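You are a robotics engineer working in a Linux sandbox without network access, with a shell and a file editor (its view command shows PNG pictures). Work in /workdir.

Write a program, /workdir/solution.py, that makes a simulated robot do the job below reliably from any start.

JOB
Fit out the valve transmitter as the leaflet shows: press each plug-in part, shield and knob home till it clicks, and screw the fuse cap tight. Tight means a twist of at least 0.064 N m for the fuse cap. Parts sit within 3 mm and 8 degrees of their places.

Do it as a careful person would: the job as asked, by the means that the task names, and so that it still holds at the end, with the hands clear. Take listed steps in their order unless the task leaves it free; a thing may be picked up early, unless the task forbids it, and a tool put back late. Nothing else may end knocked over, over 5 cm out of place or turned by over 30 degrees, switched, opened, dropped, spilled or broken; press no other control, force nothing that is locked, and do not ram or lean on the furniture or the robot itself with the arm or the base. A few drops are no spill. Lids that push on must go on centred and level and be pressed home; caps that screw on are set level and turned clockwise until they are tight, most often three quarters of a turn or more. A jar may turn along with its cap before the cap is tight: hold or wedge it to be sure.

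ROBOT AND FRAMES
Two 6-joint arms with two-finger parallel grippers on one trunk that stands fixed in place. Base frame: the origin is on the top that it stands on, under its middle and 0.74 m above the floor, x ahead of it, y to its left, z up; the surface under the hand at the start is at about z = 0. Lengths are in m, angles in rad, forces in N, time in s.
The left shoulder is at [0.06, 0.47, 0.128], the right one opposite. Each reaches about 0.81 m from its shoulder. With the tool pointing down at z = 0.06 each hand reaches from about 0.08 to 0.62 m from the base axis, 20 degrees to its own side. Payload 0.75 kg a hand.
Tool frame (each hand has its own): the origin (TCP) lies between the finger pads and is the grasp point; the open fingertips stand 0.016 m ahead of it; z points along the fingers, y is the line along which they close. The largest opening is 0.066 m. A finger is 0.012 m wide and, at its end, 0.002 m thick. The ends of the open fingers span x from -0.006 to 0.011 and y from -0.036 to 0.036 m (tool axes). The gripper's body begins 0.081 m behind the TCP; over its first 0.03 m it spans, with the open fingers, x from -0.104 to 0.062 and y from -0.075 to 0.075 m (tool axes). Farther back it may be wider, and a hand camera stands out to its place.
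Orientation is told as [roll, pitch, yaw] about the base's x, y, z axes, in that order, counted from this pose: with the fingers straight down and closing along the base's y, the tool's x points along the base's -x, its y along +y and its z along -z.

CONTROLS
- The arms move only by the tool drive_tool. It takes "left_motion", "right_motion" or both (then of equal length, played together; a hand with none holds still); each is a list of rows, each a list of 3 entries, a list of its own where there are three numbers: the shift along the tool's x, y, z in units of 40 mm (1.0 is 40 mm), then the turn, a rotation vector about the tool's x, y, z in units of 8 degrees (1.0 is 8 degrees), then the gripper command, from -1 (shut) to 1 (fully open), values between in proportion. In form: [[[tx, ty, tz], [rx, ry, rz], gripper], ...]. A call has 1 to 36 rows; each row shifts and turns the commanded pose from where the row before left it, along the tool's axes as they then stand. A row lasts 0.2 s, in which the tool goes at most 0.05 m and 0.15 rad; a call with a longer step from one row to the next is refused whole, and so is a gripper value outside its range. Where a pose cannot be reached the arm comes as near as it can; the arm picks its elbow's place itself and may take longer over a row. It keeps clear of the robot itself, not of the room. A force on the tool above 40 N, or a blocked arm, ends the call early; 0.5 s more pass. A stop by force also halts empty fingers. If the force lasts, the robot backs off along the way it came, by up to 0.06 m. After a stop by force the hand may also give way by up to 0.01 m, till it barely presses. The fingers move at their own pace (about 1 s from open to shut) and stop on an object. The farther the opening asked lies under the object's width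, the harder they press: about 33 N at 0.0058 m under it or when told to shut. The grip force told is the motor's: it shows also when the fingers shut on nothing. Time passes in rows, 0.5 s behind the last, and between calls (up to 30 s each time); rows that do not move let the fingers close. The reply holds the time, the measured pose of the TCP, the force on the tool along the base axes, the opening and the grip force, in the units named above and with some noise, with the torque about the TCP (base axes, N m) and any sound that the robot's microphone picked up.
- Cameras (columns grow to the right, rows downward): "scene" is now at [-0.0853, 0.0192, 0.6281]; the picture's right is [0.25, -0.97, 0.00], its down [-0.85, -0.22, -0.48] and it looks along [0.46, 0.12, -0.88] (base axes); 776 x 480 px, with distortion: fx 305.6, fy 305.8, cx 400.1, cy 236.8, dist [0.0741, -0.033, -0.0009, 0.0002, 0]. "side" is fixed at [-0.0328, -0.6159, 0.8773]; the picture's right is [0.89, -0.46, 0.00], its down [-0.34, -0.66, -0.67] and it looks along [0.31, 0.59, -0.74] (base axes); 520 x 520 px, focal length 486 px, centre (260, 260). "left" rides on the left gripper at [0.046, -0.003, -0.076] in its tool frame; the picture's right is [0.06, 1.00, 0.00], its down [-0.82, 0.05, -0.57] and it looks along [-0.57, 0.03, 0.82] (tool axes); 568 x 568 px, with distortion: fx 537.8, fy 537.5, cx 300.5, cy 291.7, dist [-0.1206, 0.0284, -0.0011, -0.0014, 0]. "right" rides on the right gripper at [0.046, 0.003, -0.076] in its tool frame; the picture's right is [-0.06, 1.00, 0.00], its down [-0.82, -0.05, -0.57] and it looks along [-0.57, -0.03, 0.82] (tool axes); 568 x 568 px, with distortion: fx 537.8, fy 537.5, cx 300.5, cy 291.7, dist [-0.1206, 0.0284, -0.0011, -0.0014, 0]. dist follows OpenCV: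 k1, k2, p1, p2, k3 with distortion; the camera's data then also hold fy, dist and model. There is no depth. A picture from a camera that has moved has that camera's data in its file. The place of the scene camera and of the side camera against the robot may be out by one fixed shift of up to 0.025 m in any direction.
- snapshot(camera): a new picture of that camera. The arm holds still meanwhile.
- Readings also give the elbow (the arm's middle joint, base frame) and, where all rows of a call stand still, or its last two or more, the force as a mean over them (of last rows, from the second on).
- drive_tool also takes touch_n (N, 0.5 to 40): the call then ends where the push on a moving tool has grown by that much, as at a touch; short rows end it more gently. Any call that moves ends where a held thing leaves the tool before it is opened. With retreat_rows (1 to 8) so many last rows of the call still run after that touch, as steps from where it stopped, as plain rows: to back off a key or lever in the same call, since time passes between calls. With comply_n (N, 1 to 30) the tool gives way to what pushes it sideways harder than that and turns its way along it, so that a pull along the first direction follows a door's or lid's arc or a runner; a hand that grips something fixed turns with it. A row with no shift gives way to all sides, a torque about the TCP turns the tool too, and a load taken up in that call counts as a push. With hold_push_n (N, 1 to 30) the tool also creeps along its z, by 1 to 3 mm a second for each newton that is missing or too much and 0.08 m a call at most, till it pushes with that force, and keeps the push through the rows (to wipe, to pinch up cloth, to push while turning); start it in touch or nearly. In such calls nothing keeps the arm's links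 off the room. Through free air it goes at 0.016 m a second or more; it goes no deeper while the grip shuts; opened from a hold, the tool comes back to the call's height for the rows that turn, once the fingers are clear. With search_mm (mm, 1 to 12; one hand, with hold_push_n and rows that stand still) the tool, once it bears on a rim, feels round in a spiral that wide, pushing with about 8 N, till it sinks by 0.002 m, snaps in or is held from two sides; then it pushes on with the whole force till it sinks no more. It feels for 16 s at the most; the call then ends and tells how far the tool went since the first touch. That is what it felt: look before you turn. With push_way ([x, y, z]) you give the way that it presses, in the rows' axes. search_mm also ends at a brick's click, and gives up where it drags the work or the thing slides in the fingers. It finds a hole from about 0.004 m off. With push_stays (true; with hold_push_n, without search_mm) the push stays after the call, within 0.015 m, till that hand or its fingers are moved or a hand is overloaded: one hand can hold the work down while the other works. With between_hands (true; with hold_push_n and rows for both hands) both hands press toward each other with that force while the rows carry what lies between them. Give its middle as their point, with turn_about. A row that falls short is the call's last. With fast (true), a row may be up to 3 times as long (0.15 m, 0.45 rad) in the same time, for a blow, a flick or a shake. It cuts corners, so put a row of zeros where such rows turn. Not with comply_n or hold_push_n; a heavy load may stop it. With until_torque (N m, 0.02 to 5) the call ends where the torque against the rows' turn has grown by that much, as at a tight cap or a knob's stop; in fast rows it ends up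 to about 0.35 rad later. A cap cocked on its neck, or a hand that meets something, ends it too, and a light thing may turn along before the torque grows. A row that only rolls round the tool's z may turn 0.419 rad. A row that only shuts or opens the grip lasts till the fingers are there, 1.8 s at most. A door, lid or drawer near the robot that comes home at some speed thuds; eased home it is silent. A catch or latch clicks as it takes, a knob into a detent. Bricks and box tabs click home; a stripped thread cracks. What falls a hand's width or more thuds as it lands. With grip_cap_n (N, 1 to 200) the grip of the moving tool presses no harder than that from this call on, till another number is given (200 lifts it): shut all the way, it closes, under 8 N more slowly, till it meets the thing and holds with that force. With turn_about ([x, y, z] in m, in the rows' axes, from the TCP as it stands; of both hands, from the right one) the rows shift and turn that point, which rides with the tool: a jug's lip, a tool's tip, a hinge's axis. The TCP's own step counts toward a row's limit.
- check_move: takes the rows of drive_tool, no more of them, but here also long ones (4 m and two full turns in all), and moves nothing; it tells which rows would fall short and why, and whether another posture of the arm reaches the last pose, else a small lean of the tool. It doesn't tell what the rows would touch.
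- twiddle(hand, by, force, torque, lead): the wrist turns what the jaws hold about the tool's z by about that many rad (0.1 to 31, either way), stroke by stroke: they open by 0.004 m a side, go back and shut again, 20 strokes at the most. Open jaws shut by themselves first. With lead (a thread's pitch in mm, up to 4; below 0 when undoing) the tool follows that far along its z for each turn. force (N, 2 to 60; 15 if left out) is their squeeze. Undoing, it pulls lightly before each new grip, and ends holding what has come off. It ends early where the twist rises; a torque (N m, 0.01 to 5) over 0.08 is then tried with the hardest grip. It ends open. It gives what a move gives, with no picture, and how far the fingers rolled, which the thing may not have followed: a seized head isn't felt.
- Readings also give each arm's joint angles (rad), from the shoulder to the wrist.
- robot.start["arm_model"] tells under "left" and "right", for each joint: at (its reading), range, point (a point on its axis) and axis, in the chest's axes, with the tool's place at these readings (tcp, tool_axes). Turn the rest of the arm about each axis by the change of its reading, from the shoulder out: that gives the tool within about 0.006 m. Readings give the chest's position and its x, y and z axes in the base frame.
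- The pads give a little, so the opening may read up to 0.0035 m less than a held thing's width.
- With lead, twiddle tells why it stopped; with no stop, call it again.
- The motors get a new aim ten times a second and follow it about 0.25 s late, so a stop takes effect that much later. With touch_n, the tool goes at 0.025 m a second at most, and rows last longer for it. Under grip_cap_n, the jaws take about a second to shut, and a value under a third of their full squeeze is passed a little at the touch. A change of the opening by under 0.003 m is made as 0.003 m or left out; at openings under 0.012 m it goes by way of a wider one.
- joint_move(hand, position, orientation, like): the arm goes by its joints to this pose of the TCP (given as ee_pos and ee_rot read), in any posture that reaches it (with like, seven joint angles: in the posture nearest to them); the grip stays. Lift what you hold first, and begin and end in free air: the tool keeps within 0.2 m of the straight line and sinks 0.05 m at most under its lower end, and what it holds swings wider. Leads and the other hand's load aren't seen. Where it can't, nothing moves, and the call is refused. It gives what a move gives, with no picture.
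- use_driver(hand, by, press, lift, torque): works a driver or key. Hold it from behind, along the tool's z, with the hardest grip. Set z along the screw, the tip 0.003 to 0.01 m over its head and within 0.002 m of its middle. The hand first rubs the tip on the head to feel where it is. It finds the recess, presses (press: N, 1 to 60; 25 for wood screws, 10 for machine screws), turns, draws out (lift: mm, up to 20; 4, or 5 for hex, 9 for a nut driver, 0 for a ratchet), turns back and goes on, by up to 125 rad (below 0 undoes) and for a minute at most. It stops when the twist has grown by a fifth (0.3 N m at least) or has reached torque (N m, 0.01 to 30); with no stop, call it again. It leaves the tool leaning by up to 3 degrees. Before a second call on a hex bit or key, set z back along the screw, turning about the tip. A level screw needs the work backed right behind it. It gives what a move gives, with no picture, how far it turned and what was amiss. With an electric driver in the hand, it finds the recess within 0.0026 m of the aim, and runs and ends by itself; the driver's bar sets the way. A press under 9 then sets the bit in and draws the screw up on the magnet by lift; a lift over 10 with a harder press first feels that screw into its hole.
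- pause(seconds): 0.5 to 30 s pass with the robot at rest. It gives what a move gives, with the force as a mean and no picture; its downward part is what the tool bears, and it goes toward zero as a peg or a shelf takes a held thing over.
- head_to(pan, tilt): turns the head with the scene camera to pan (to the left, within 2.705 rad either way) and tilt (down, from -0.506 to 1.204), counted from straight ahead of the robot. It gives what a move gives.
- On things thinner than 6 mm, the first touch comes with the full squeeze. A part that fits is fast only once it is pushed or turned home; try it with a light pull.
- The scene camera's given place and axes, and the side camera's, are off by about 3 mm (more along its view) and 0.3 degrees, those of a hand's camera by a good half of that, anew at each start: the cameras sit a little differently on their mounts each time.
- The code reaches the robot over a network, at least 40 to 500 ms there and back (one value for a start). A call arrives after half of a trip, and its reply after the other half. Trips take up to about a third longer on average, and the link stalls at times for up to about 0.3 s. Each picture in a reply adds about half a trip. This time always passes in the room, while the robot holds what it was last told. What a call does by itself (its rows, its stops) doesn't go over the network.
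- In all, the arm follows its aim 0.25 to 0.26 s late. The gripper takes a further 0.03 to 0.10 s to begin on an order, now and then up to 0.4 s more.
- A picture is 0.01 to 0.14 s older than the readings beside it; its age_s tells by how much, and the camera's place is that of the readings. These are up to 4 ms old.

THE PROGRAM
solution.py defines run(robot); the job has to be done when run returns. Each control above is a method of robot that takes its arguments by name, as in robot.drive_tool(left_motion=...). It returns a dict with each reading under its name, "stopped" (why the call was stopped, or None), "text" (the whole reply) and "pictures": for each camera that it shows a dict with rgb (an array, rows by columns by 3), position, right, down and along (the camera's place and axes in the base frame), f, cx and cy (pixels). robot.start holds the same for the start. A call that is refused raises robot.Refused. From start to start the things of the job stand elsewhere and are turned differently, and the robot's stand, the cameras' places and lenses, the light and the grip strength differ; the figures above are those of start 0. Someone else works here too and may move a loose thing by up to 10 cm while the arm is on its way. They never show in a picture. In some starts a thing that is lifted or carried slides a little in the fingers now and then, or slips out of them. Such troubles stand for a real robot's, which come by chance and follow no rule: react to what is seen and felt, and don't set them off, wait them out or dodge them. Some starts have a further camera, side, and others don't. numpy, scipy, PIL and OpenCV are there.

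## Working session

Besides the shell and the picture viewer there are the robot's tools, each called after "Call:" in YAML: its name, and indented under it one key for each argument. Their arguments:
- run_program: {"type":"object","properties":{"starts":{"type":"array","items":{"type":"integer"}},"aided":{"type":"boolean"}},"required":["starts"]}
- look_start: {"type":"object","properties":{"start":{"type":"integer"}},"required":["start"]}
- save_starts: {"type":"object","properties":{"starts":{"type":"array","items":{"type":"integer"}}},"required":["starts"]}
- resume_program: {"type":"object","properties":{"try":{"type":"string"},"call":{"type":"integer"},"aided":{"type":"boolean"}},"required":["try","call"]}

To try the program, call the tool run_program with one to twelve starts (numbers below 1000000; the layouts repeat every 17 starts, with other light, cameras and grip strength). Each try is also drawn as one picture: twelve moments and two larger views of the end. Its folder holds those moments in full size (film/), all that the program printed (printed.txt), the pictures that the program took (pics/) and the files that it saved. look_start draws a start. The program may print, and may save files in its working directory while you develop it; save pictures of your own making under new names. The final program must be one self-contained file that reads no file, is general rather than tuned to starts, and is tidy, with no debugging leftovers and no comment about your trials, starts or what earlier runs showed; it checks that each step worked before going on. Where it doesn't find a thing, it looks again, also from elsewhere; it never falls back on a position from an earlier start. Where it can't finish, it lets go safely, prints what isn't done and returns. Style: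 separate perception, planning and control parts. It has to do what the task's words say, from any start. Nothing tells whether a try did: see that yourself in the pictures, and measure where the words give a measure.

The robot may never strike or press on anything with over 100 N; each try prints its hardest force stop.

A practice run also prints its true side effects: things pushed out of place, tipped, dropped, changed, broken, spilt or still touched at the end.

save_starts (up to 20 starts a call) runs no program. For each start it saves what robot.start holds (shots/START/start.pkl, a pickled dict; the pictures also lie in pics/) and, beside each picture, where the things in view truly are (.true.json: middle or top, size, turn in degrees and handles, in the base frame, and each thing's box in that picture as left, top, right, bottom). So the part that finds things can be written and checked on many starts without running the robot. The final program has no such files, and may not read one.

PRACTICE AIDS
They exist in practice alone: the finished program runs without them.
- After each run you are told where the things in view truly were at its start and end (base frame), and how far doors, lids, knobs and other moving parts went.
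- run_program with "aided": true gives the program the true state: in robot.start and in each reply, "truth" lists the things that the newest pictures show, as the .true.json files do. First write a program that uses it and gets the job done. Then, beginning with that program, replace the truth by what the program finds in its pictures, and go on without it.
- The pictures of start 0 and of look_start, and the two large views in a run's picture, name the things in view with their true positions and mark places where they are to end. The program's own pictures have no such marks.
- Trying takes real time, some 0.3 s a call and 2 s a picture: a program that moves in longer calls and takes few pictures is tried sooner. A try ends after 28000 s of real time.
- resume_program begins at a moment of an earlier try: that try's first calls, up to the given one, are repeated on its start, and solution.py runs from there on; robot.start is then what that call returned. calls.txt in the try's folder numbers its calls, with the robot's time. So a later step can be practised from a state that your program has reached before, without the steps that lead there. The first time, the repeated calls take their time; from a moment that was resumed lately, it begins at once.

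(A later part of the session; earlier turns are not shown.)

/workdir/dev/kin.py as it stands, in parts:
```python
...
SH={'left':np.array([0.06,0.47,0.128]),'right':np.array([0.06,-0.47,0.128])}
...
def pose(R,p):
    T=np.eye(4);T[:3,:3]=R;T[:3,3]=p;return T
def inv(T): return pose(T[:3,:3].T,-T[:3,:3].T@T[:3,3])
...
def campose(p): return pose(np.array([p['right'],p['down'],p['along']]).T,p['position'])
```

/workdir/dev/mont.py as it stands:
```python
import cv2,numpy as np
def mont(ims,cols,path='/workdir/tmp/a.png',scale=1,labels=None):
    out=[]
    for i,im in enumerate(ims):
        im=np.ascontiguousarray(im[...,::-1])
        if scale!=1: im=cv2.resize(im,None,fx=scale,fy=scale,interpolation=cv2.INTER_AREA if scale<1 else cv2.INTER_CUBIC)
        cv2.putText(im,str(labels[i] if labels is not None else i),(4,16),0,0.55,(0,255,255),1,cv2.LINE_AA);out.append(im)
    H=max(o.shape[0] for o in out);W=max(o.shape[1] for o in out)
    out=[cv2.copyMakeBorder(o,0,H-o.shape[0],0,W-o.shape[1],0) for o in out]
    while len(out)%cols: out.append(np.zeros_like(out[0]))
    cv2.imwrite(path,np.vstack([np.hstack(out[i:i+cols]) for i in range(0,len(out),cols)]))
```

View /workdir/tmp/a.png

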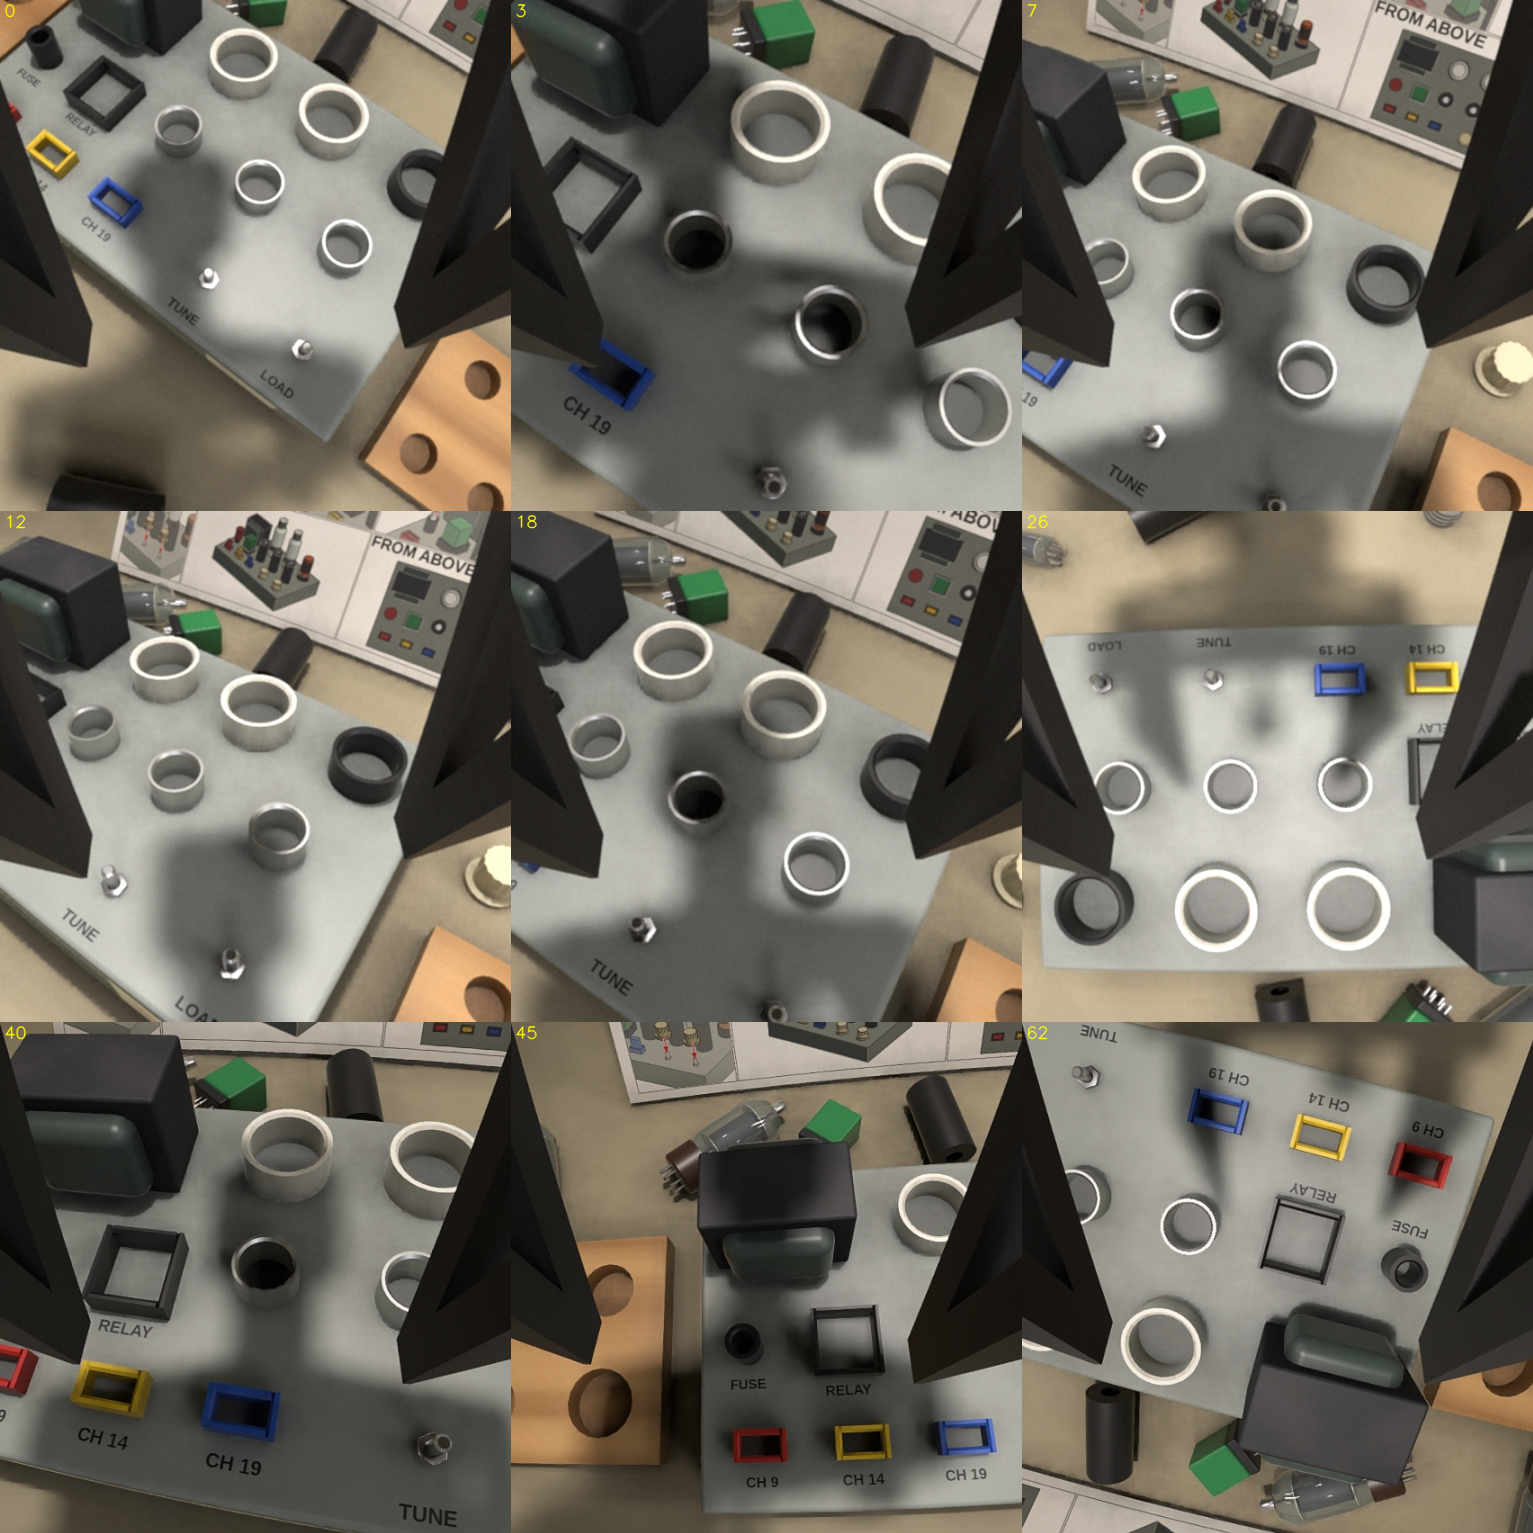

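```bash
cd /workdir; cat >> dev/kin.py <<'E'
import cv2
class Cam:
    def __init__(s,p):
        s.rgb=p['rgb'];s.T=campose(p);s.K=np.array([[p['f'],0,p['cx']],[0,p.get('fy',p['f']),p['cy']],[0,0,1]]);s.dist=np.array(p.get('dist',np.zeros(5)),float)
        u,_,v=np.linalg.svd(s.T[:3,:3]);s.T[:3,:3]=u@v
    def pix(s,P):
        x=P[...,0]/P[...,2];y=P[...,1]/P[...,2];r=x*x+y*y;k1,k2,p1,p2,k3=s.dist;g=1+r*(k1+r*(k2+r*k3))
        return np.stack([(x*g+2*p1*x*y+p2*(r+2*x*x))*s.K[0,0]+s.K[0,2],(y*g+p1*(r+2*y*y)+2*p2*x*y)*s.K[1,1]+s.K[1,2]],-1)
    def proj(s,P,T=None):
        T=s.T if T is None else T
        return s.pix((P-T[:3,3])@T[:3,:3])
    def rays(s,uv):
        n=cv2.undistortPointsIter(np.array(uv,float).reshape(-1,1,2),s.K,s.dist,None,None,(3,20,1e-9)).reshape(-1,2)
        return np.c_[n,np.ones(len(n))]
    def onplane(s,uv,z,T=None):
        T=s.T if T is None else T
        d=s.rays(uv)@T[:3,:3].T;return T[:3,3]+d*((z-T[2,3])/d[:,2])[:,None]
def load(run):
    import pickle,glob
    L=pickle.load(open(glob.glob(f'/workdir/runs/{run:03d}_*/log.pkl')[0],'rb'));out=[];last=None
    for n,k,r in L:
        if 'time' in r:last=r
        if n=='snapshot':
            c=Cam(r['pictures'][k['camera']]);c.name=k['camera'];c.state=last;c.truth=r.get('truth');out.append(c)
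    return out
E
python3 -c "
import sys;sys.path.insert(0,'dev')
from mont import *
from kin import *
C=load(5)
ims=[]
I=[26,62,27,28,63,64]
for i in I:
    c=C[i]
    x,y=np.meshgrid(np.arange(0.48,0.24,-0.0005),np.arange(0.2,-0.16,-0.0005),indexing='ij')
    uv=c.proj(np.stack([x,y,0*x+0.04],-1)).astype('f4')
    im=cv2.remap(c.rgb,uv[...,0],uv[...,1],cv2.INTER_LINEAR)
    im[::40,::2]=(0,255,255);im[::2,::40]=(0,255,255)
    ims.append(im)
mont(ims,2,labels=I)"
```

```text
(no output)
```

View /workdir/tmp/a.png

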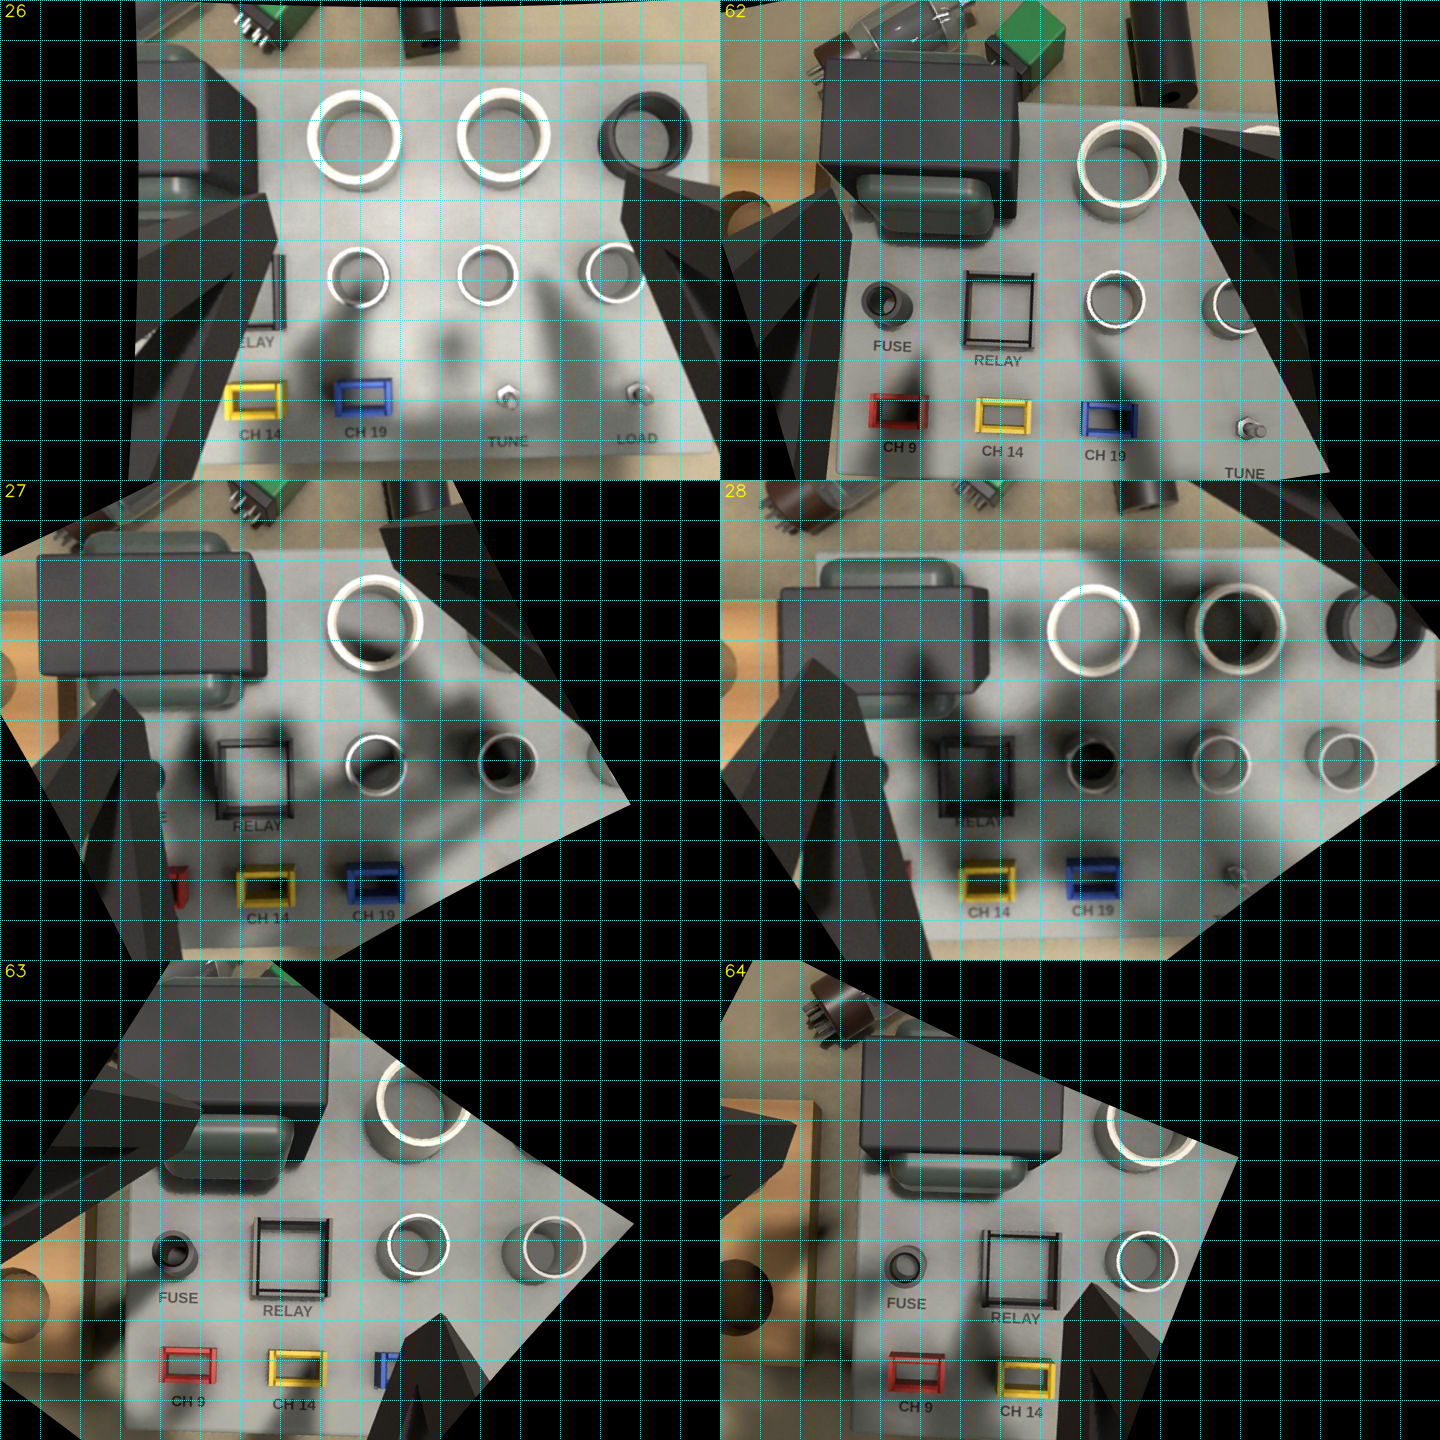

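```bash
cd /workdir; python3 -c "
import sys;sys.path.insert(0,'dev')
from mont import *
from kin import *
C=load(5)
def crop(i,x,y,r=60): 
    x=int(x/0.9);y=int(y/0.9);im=C[i].rgb[::-1,::-1][max(y-r,0):y+r,max(x-r,0):x+r].astype(float);im=(255*(im/255)**0.6).astype('u1');return cv2.resize(im,None,fx=190/r,fy=190/r,interpolation=cv2.INTER_CUBIC)
mont([crop(40,288,130),crop(40,265,250),crop(40,135,250,70),crop(40,240,390),crop(40,435,425,35),crop(12,368,252),crop(62,383,247,40),crop(0,45,48,40),crop(62,280,218),crop(62,300,115,45),crop(12,113,370,30),crop(45,232,320,40)],4)"
```

```text
(no output)
```

View /workdir/tmp/a.png

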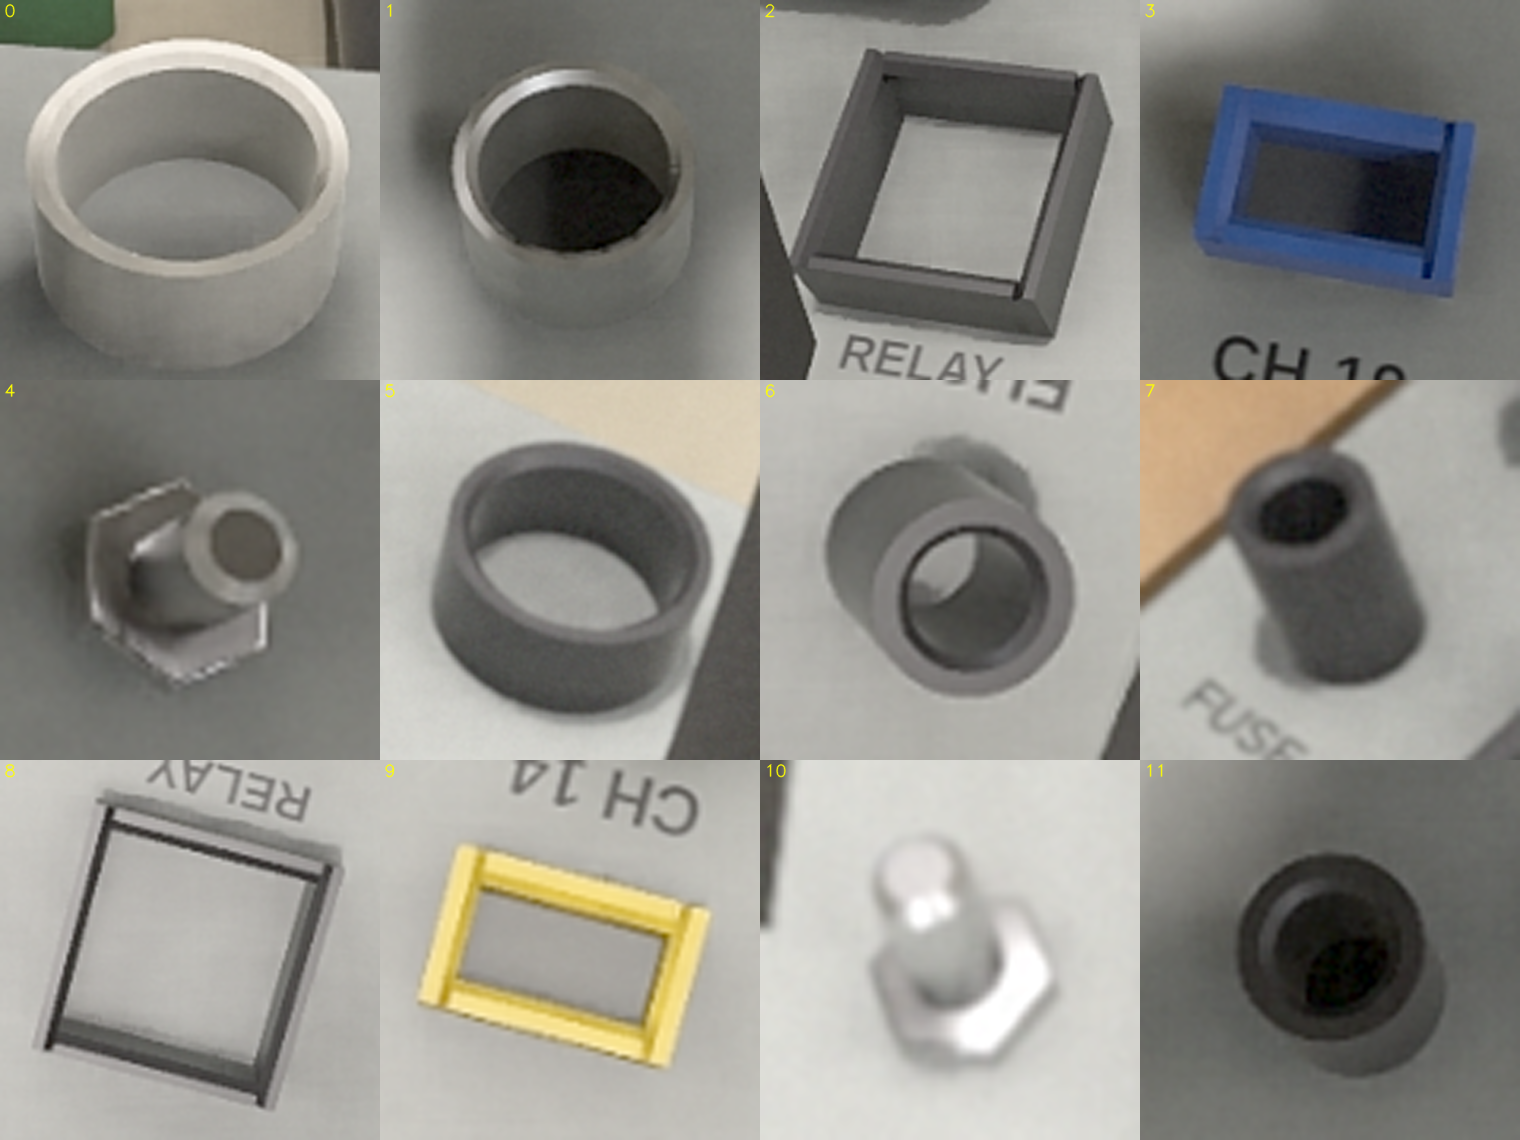

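```bash
cd /workdir; cat > dev/edge.py <<'E'
from kin import *
class Shape:
    def __init__(s):
        s.P=[];s.D=[];s.walls=[];s.tubes=[];s.boxes=[];s.tags=[]
    def circle(s,x,y,z,r,n=None,tag=''):
        n=n or 24;a=(np.arange(n)+0.5)*2*np.pi/n
        s.P.append(np.c_[x+r*np.cos(a),y+r*np.sin(a),np.full(n,z)]);s.D.append(np.c_[-np.sin(a),np.cos(a),np.zeros(n)]);s.tags+=[tag]*n
    def line(s,a,b,n,tag=''):
        a=np.array(a,float);b=np.array(b,float);t=(np.arange(n)+1)/(n+1)
        s.P.append(a+t[:,None]*(b-a));s.D.append(np.tile((b-a)/np.linalg.norm(b-a),(n,1)));s.tags+=[tag]*n
    def rect(s,x,y,z,hx,hy,nx,ny,tag=''):
        for g in(-1,1):
            s.line((x-hx,y+g*hy,z),(x+hx,y+g*hy,z),nx,tag);s.line((x+g*hx,y-hy,z),(x+g*hx,y+hy,z),ny,tag)
    def wall(s,x,y,z0,r0,z1,r1,n):
        for t in (np.arange(n)+1)/(n+1): s.walls.append((x,y,z0+t*(z1-z0),r0+t*(r1-r0),(r1-r0)/(z1-z0)))
    def done(s):
        s.P=np.vstack(s.P);s.D=np.vstack(s.D);s.walls=np.array(s.walls).reshape(-1,5);s.tubes=np.array(s.tubes).reshape(-1,6);s.boxes=np.array(s.boxes).reshape(-1,6);return s
    def samples(s,eye):
        P=[s.P];D=[s.D]
        if len(s.walls):
            x,y,z,r,k=s.walls.T;dx=eye[0]-x;dy=eye[1]-y;d=np.hypot(dx,dy);c=(r+k*(eye[2]-z))/d
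            a0=np.arctan2(dy,dx);da=np.arccos(np.clip(c,-1,1))
            for g in(-1,1):
                a=a0+g*da;P.append(np.c_[x+r*np.cos(a),y+r*np.sin(a),z]);D.append(np.c_[k*np.cos(a),k*np.sin(a),np.ones(len(a))])
        return np.vstack(P),np.vstack(D)
    def hides(s,P,eye,e=0.00015):
        d=eye-P;d=np.where(np.abs(d)<1e-9,1e-9,d);out=np.zeros(len(P),bool)
        if len(s.tubes):
            x,y,z0,z1,ri,ro=s.tubes.T
            ta=(z0+e-P[:,2:])/d[:,2:];tb=(z1-e-P[:,2:])/d[:,2:]
            t0=np.maximum(np.minimum(ta,tb),0);t1=np.minimum(np.maximum(ta,tb),1)
            px=P[:,:1]-x;py=P[:,1:2]-y;dx=d[:,:1];dy=d[:,1:2]
            tm=np.clip(-(px*dx+py*dy)/(dx*dx+dy*dy),t0,t1);rad=lambda t:np.hypot(px+t*dx,py+t*dy)
            out|=((t1>t0)&(rad(tm)<ro-e)&(np.maximum(rad(t0),rad(t1))>ri+e)).any(1)
        if len(s.boxes):
            ta=(s.boxes[:,0::2]+e-P[:,None])/d[:,None];tb=(s.boxes[:,1::2]-e-P[:,None])/d[:,None]
            out|=(np.maximum(np.minimum(ta,tb).max(2),0)<np.minimum(np.maximum(ta,tb).min(2),1)).any(1)
        return out
def feat(c):
    if not hasattr(c,'f'): c.f=cv2.GaussianBlur(np.sqrt(c.rgb.astype('f4')+6)*16,(0,0),0.8)
    return c.f
def project(c,M,P,D):
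    Q=P@M[:3,:3].T+M[:3,3];uv=c.pix(Q);t=c.pix(Q+1e-4*D@M[:3,:3].T)-uv;t/=np.linalg.norm(t,axis=1)[:,None]+1e-12
    return Q,uv,t
def visible(c,M,shape,mask=None):
    eye=inv(M)[:3,3];P,D=shape.samples(eye);Q,uv,t=project(c,M,P,D);H,W=c.rgb.shape[:2]
    ok=(Q[:,2]>0.02)&(np.hypot(Q[:,0],Q[:,1])<1.6*Q[:,2])&(uv>3).all(1)&(uv[:,0]<W-4)&(uv[:,1]<H-4)
    ok[ok]=~shape.hides(P[ok],eye)
    if mask is not None: ok[ok]=~mask[uv[ok,1].astype(int),uv[ok,0].astype(int)]
    return P,D,ok
def profile(c,uv,t,R):
    n=np.c_[-t[:,1],t[:,0]];s=np.arange(-R-1,R+2);g=0
    for k in(-1.5,0,1.5):
        q=((uv+k*t)[:,None]+s[None,:,None]*n[:,None]).astype('f4')
        g=g+cv2.remap(feat(c),q[...,0],q[...,1],cv2.INTER_LINEAR,borderMode=cv2.BORDER_REPLICATE)/3
    g=np.linalg.norm(g[:,2:]-g[:,:-2],axis=2)/2/1.732
    a,b,d=g[:,:-2],g[:,1:-1],g[:,2:]
    pk=(b>a)&(b>=d)&(b>1.0);off=np.arange(-R+1,R)+np.where(pk,0.5*(a-d)/np.minimum(a-2*b+d,-1e-6),0)
    return n,off,np.where(pk,b/(b+4),0)
def jac(c,Q,n):
    z=Q[:,2];f=c.K[0,0];g=np.c_[n*f/z[:,None],-f*(n*Q[:,:2]).sum(1)/z**2]
    return np.c_[g,np.cross(Q,g)]
def expo(x): return pose(Rot.from_rotvec(x[3:]).as_matrix(),x[:3])
def logo(T): return np.r_[T[:3,3],Rot.from_matrix(T[:3,:3]).as_rotvec()]
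def fit(c,M,shape,mask=None,sigmas=(4,3,2,1.5,1,0.8,0.7),prior=(0.02,0.1)):
    M0=M;Pi=np.diag([prior[0]**-2]*3+[prior[1]**-2]*3)
    for sg in sigmas:
        P,D,ok=visible(c,M,shape,mask);P=P[ok];D=D[ok]
        if len(P)<10:return M,0,0
        Q,uv,t=project(c,M,P,D);n,off,st=profile(c,uv,t,int(3*sg+2));J=jac(c,Q,n);x=np.zeros(6);x0=logo(M@inv(M0))
        for it in range(6):
            r=off-(J@x)[:,None];w=st*np.exp(-0.5*(r/sg)**2);sw=w.sum(1);W=sw/(sw+0.08);m=(w*off).sum(1)/(sw+1e-9)
            A=J.T@(J*W[:,None])/sg**2/4;x=np.linalg.solve(A+Pi,J.T@(W*m)/sg**2/4-Pi@x0)
        M=expo(x)@M
    return M,W.mean(),len(P)
def coarse(c,M,shape,mask=None,R=70,rolls=(-.06,-.03,0,.03,.06),scales=(0.95,1,1.05)):
    f=cv2.resize(feat(c),None,fx=0.5,fy=0.5,interpolation=cv2.INTER_AREA);gx=cv2.Sobel(f,-1,1,0)/8;gy=cv2.Sobel(f,-1,0,1)/8;maps=[];r=R//2
    for a in np.arange(8)*np.pi/8:
        al=np.linalg.norm(-gx*np.sin(a)+gy*np.cos(a),axis=2);ac=np.linalg.norm(gx*np.cos(a)+gy*np.sin(a),axis=2);g=np.maximum(al-1.5*ac,0);g=g/(g+10)
        if mask is not None:g[cv2.resize(mask.astype('u1'),g.shape[::-1])>0]=0.15
        g=cv2.GaussianBlur(g,(0,0),1.0);maps.append(cv2.copyMakeBorder(g,r,r,r,r,cv2.BORDER_CONSTANT,value=0.15))
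    best=(-1,);P,D,ok=visible(c,M,shape);P=P[ok];D=D[ok]
    for ro in rolls:
        for sc in scales:
            Mx=expo(np.array([0,0,M[2,3]*(1/sc-1),0,0,ro]))@M;Q,uv,t=project(c,Mx,P,D);k=np.round(np.arctan2(t[:,1],t[:,0])/np.pi*8).astype(int)%8
            u=np.clip(np.round(uv/2-0.25).astype(int),0,[f.shape[1]-1,f.shape[0]-1]);S=0
            for (x,y),kk in zip(u,k):S=S+maps[kk][y:y+2*r+1,x:x+2*r+1]
            j=np.unravel_index(S.argmax(),S.shape)
            if S[j]>best[0]:best=(S[j],Mx,(np.array(j[::-1])-r)*2,uv)
    _,Mx,d,uv=best;Q=P@Mx[:3,:3].T+Mx[:3,3];Q2=c.rays(uv+d)*Q[:,2:]
    ok,rv,tv=cv2.solvePnP(Q,uv+d,c.K,c.dist,np.zeros(3),np.zeros(3),True)
    return expo(np.r_[tv.ravel(),rv.ravel()])@Mx
def draw(c,M,shape,mask=None,sc=1,im=None,col=(0,255,0)):
    if im is None: im=cv2.resize((255*(c.rgb/255)**0.7).astype('u1'),None,fx=sc,fy=sc,interpolation=cv2.INTER_CUBIC)
    P,D,ok=visible(c,M,shape,mask);Q,uv,t=project(c,M,P[ok],D[ok])
    for u in uv:cv2.circle(im,tuple(np.round(((u+0.5)*sc-0.5)*16).astype(int)),12,col,-1,cv2.LINE_AA,4)
    return im
E
cat > dev/chas.py <<'E'
from edge import *
G0=dict(hx=97,hy=152,ox=56,o1=16,o2=-56,cx=57,cy=-122,oro=22,ori=17,oh=18,cro=20,cri=15.5,ch=18,sx=-10,s1=16,s2=-47,s3=-109,sro=14,sri=11,sh=14,
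 rx=-16,ry=73,rho=18,rhi=14.5,rh=10,fx=-16,fy=130,fro=9,fri=5.5,fh=26,kx=-70,k1=121,k2=68,k3=15,kox=9,koy=14,kix=5,kiy=10,kh=8,nx=-68,n1=-56,n2=-122,nr=3,nh=16,tx=55,ty=101,thx=22,thy=40,th=62,cf=1.3,H=40)
def chassis(G):
    g=type('g',(),{k:v/1000 for k,v in G.items()});s=Shape()
    s.rect(0,0,0,g.hx,g.hy,24,36);s.boxes.append((-g.hx,g.hx,-g.hy,g.hy,-g.H,0))
    def ring(x,y,ro,ri,h,n):
        s.circle(x,y,h,ro,n);s.circle(x,y,h-g.cf,ri,n);s.circle(x,y,0,ro,n);s.circle(x,y,0,ri,n);s.wall(x,y,0,ro,h,ro,3);s.tubes+=[(x,y,0,h-g.cf,ri,ro),(x,y,0,h,ri+g.cf,ro)]
    for y in(g.o1,g.o2):ring(g.ox,y,g.oro,g.ori,g.oh,32)
    ring(g.cx,g.cy,g.cro,g.cri,g.ch,32)
    for y in(g.s1,g.s2,g.s3):ring(g.sx,y,g.sro,g.sri,g.sh,24)
    ring(g.fx,g.fy,g.fro,g.fri,g.fh,16)
    def frame(x,y,ox,oy,ix,iy,h,nx,ny):
        s.rect(x,y,h,ox,oy,nx,ny);s.rect(x,y,0,ox,oy,nx,ny);s.rect(x,y,0,ix,iy,nx,ny);s.rect(x,y,h-g.cf,ix,iy,nx,ny)
        for e,hh in((0,h-g.cf),(g.cf,h)):
            s.boxes+=[(x-ox,x-ix-e,y-oy,y+oy,0,hh),(x+ix+e,x+ox,y-oy,y+oy,0,hh),(x-ox,x+ox,y-oy,y-iy-e,0,hh),(x-ox,x+ox,y+iy+e,y+oy,0,hh)]
    frame(g.rx,g.ry,g.rho,g.rho,g.rhi,g.rhi,g.rh,6,6)
    for y in(g.k1,g.k2,g.k3):frame(g.kx,y,g.kox,g.koy,g.kix,g.kiy,g.kh,3,5)
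    for y in(g.n1,g.n2):s.circle(g.nx,y,g.nh,g.nr,8);s.wall(g.nx,y,0.003,g.nr,g.nh,g.nr,3);s.tubes.append((g.nx,y,0,g.nh,0,g.nr))
    s.rect(g.tx,g.ty,g.th,g.thx,g.thy,8,12);s.boxes.append((g.tx-g.thx,g.tx+g.thx,g.ty-g.thy,g.ty+g.thy,0,g.th))
    for a in(-1,1):
        for b in(-1,1):s.line((g.tx+a*g.thx,g.ty+b*g.thy,0),(g.tx+a*g.thx,g.ty+b*g.thy,g.th),8)
    return s.done()
def fmask(C):
    m=np.median([c.rgb.mean(2) for c in C],axis=0);sd=np.percentile([c.rgb.mean(2) for c in C],85,axis=0)
    return cv2.dilate((sd<70).astype('u1'),np.ones((9,9)))>0
E
cat > dev/t1.py <<'E'
from chas import *
from mont import *
import pickle,time
C=load(5)[:72];mk={h:fmask([c for c in C if c.name==h]) for h in SH}
S=chassis(G0);W=pose(np.eye(3),[0.352,0.0,0.04]);Ms=[];t=time.time()
for c in C:
    M=coarse(c,inv(c.T)@W,S,mk[c.name]);M,q,n=fit(c,M,S,mk[c.name],sigmas=(6,4,3,2.5,2));Ms.append(M);print(round(q,2),end=' ')
print(time.time()-t)
pickle.dump(Ms,open('/workdir/tmp/Ms.pkl','wb'))
I=[0,7,12,40,45,62]
mont([draw(C[i],Ms[i],S,mk[C[i].name])[::-1,::-1] for i in I],3,labels=I,scale=0.9)
E
cd dev; python3 t1.py
```

```text
0.82 0.79 0.78 0.78 0.81 0.76 0.76 0.79 0.74 0.79 0.78 0.75 0.75 0.78 0.77 0.79 0.79 0.76 0.77 0.8 0.78 0.75 0.78 0.78 0.83 0.82 0.81 0.81 0.83 0.81 0.78 0.81 0.79 0.82 0.81 0.81 0.82 0.79 0.82 0.78 0.76 0.81 0.83 0.87 0.78 0.81 0.83 0.8 0.74 0.81 0.82 0.77 0.83 0.81 0.79 0.82 0.8 0.79 0.82 0.79 0.85 0.81 0.81 0.81 0.83 0.83 0.8 0.84 0.83 0.84 0.81 0.82 12.539480447769165
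```

View /workdir/tmp/a.png

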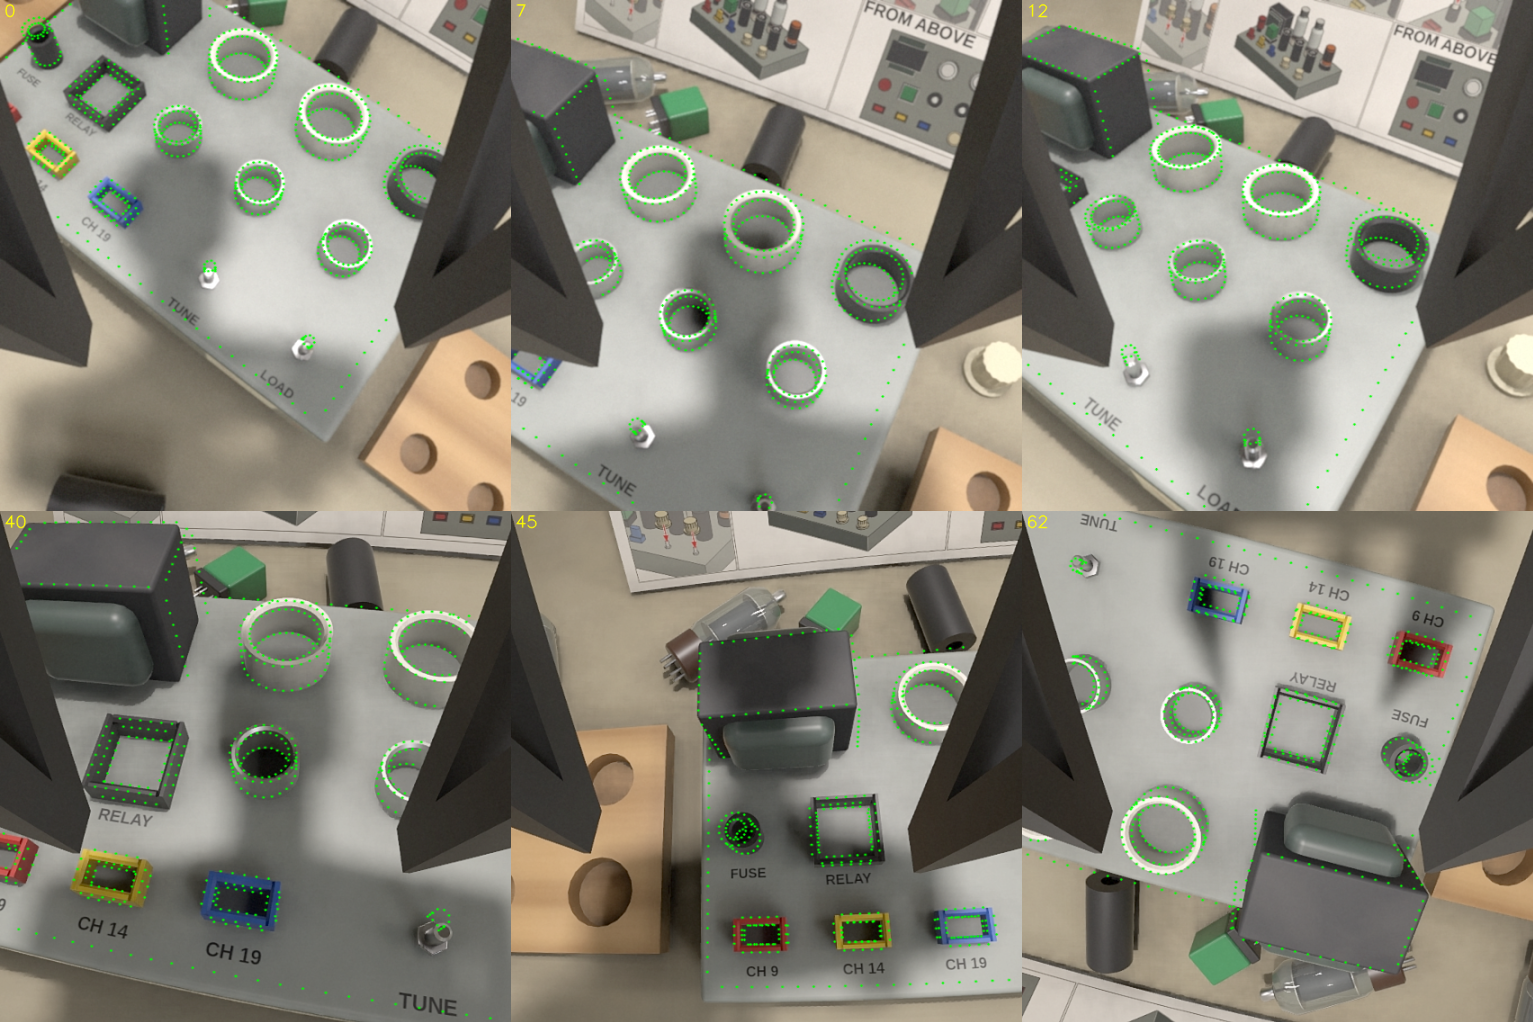

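```bash
cd /workdir/dev; cat > ba.py <<'E'
from edge import *
def ba(build,G,C,Ms,masks,sigmas,free=None,pw=0.05,verbose=True):
    G=dict(G);keys=free or list(G)
    for sg in sigmas:
        S=build(G);Sd=[build({**G,k:G[k]+0.01}) for k in keys];A=np.zeros((len(keys),)*2);b=np.zeros(len(keys));q=[]
        for i,c in enumerate(C):
            M,qq,_=fit(c,Ms[i],S,masks[i],sigmas=(min(sg,2.5),));Ms[i]=M;q.append(qq)
            P,D,ok=visible(c,M,S,masks[i]);eye=inv(M)[:3,3]
            if ok.sum()<10:continue
            Q,uv,t=project(c,M,P[ok],D[ok]);n,off,st=profile(c,uv,t,int(3*sg+2));J=jac(c,Q,n)
            Jg=np.array([(((s.samples(eye)[0][ok]-P[ok])@M[:3,:3].T)*J[:,:3]).sum(1)/0.01 for s in Sd]).T
            w=st*np.exp(-0.5*(off/sg)**2);sw=w.sum(1);W=sw/(sw+0.08);m=(w*off).sum(1)/(sw+1e-9)
            App=J.T@(J*W[:,None])+np.diag([1e3]*3+[1e1]*3);Agp=Jg.T@(J*W[:,None])
            A+=Jg.T@(Jg*W[:,None])-Agp@np.linalg.solve(App,Agp.T);b+=Jg.T@(W*m)-Agp@np.linalg.solve(App,J.T@(W*m))
        d=np.linalg.solve(A+np.eye(len(keys))*pw*len(C),b)
        for k,x in zip(keys,d):G[k]+=x
        if verbose:print(sg,round(np.mean(q),3),end='; ')
    return G
E
sed -i 's/G0=dict(hx=97,hy=152,/G0=dict(hx=100,hy=156,x0=-2,y0=-2,/; s/s.rect(0,0,0,g.hx,g.hy,24,36);s.boxes.append((-g.hx,g.hx,-g.hy,g.hy,-g.H,0))/s.rect(g.x0,g.y0,0,g.hx,g.hy,24,36);s.boxes.append((g.x0-g.hx,g.x0+g.hx,g.y0-g.hy,g.y0+g.hy,-g.H,0))/; s/nh=16/nh=12/; s/thx=22,thy=40/thx=23,thy=40/' chas.py
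cat > t2.py <<'E'
from chas import *
from ba import *
from mont import *
import pickle,time
C=load(5)[:72];mk={h:fmask([c for c in C if c.name==h]) for h in SH}
Ms=pickle.load(open('/workdir/tmp/Ms.pkl','rb'))
G=ba(chassis,G0,C,Ms,[mk[c.name] for c in C],[5,5,4,4,3,3,3,2.5,2.5,2,2,2,1.5,1.5,1.5,1.2,1.2,1,1,1,.8,.8,.8,.7,.7],free=[k for k in G0 if k not in('H',)])
print({k:round(float(v),2) for k,v in G.items()});S=chassis(G)
pickle.dump((G,Ms),open('/workdir/tmp/G.pkl','wb'))
I=[7,40,45,62]
mont([draw(C[i],Ms[i],S,mk[C[i].name],1.35)[::-1,::-1] for i in I],2,labels=I)
E
time python3 t2.py
```

```text
5 0.848; 5 0.879; 4 0.894; 4 0.898; 3 0.898; 3 0.898; 3 0.899; 2.5 0.9; 2.5 0.901; 2 0.883; 2 0.885; 2 0.886; 1.5 0.856; 1.5 0.857; 1.5 0.857; 1.2 0.826; 1.2 0.827; 1 0.794; 1 0.794; 1 0.795; 0.8 0.745; 0.8 0.745; 0.8 0.745; 0.7 0.712; 0.7 0.712; {'hx': 99.49, 'hy': 158.2, 'x0': -3.85, 'y0': -3.33, 'ox': 55.95, 'o1': 15.79, 'o2': -54.13, 'cx': 55.65, 'cy': -123.87, 'oro': 21.69, 'ori': 17.69, 'oh': 20.61, 'cro': 19.57, 'cri': 17.66, 'ch': 20.3, 'sx': -10.84, 's1': 15.85, 's2': -45.15, 's3': -106.95, 'sro': 13.24, 'sri': 13.28, 'sh': 19.42, 'rx': -16.38, 'ry': 72.93, 'rho': 16.66, 'rhi': 16.43, 'rh': 17.69, 'fx': -16.01, 'fy': 127.93, 'fro': 9.34, 'fri': 5.85, 'fh': 24.36, 'kx': -70.6, 'k1': 120.82, 'k2': 68.21, 'k3': 15.41, 'kox': 6.73, 'koy': 10.84, 'kix': 6.83, 'kiy': 11.38, 'kh': 11.53, 'nx': -71.01, 'n1': -55.67, 'n2': -121.46, 'nr': 2.8, 'nh': 17.97, 'tx': 54.95, 'ty': 105.84, 'thx': 21.88, 'thy': 38.6, 'th': 61.11, 'cf': 1.26, 'H': 40.0}
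real	0m44.838s
user	1m25.290s
sys	0m0.709s
```

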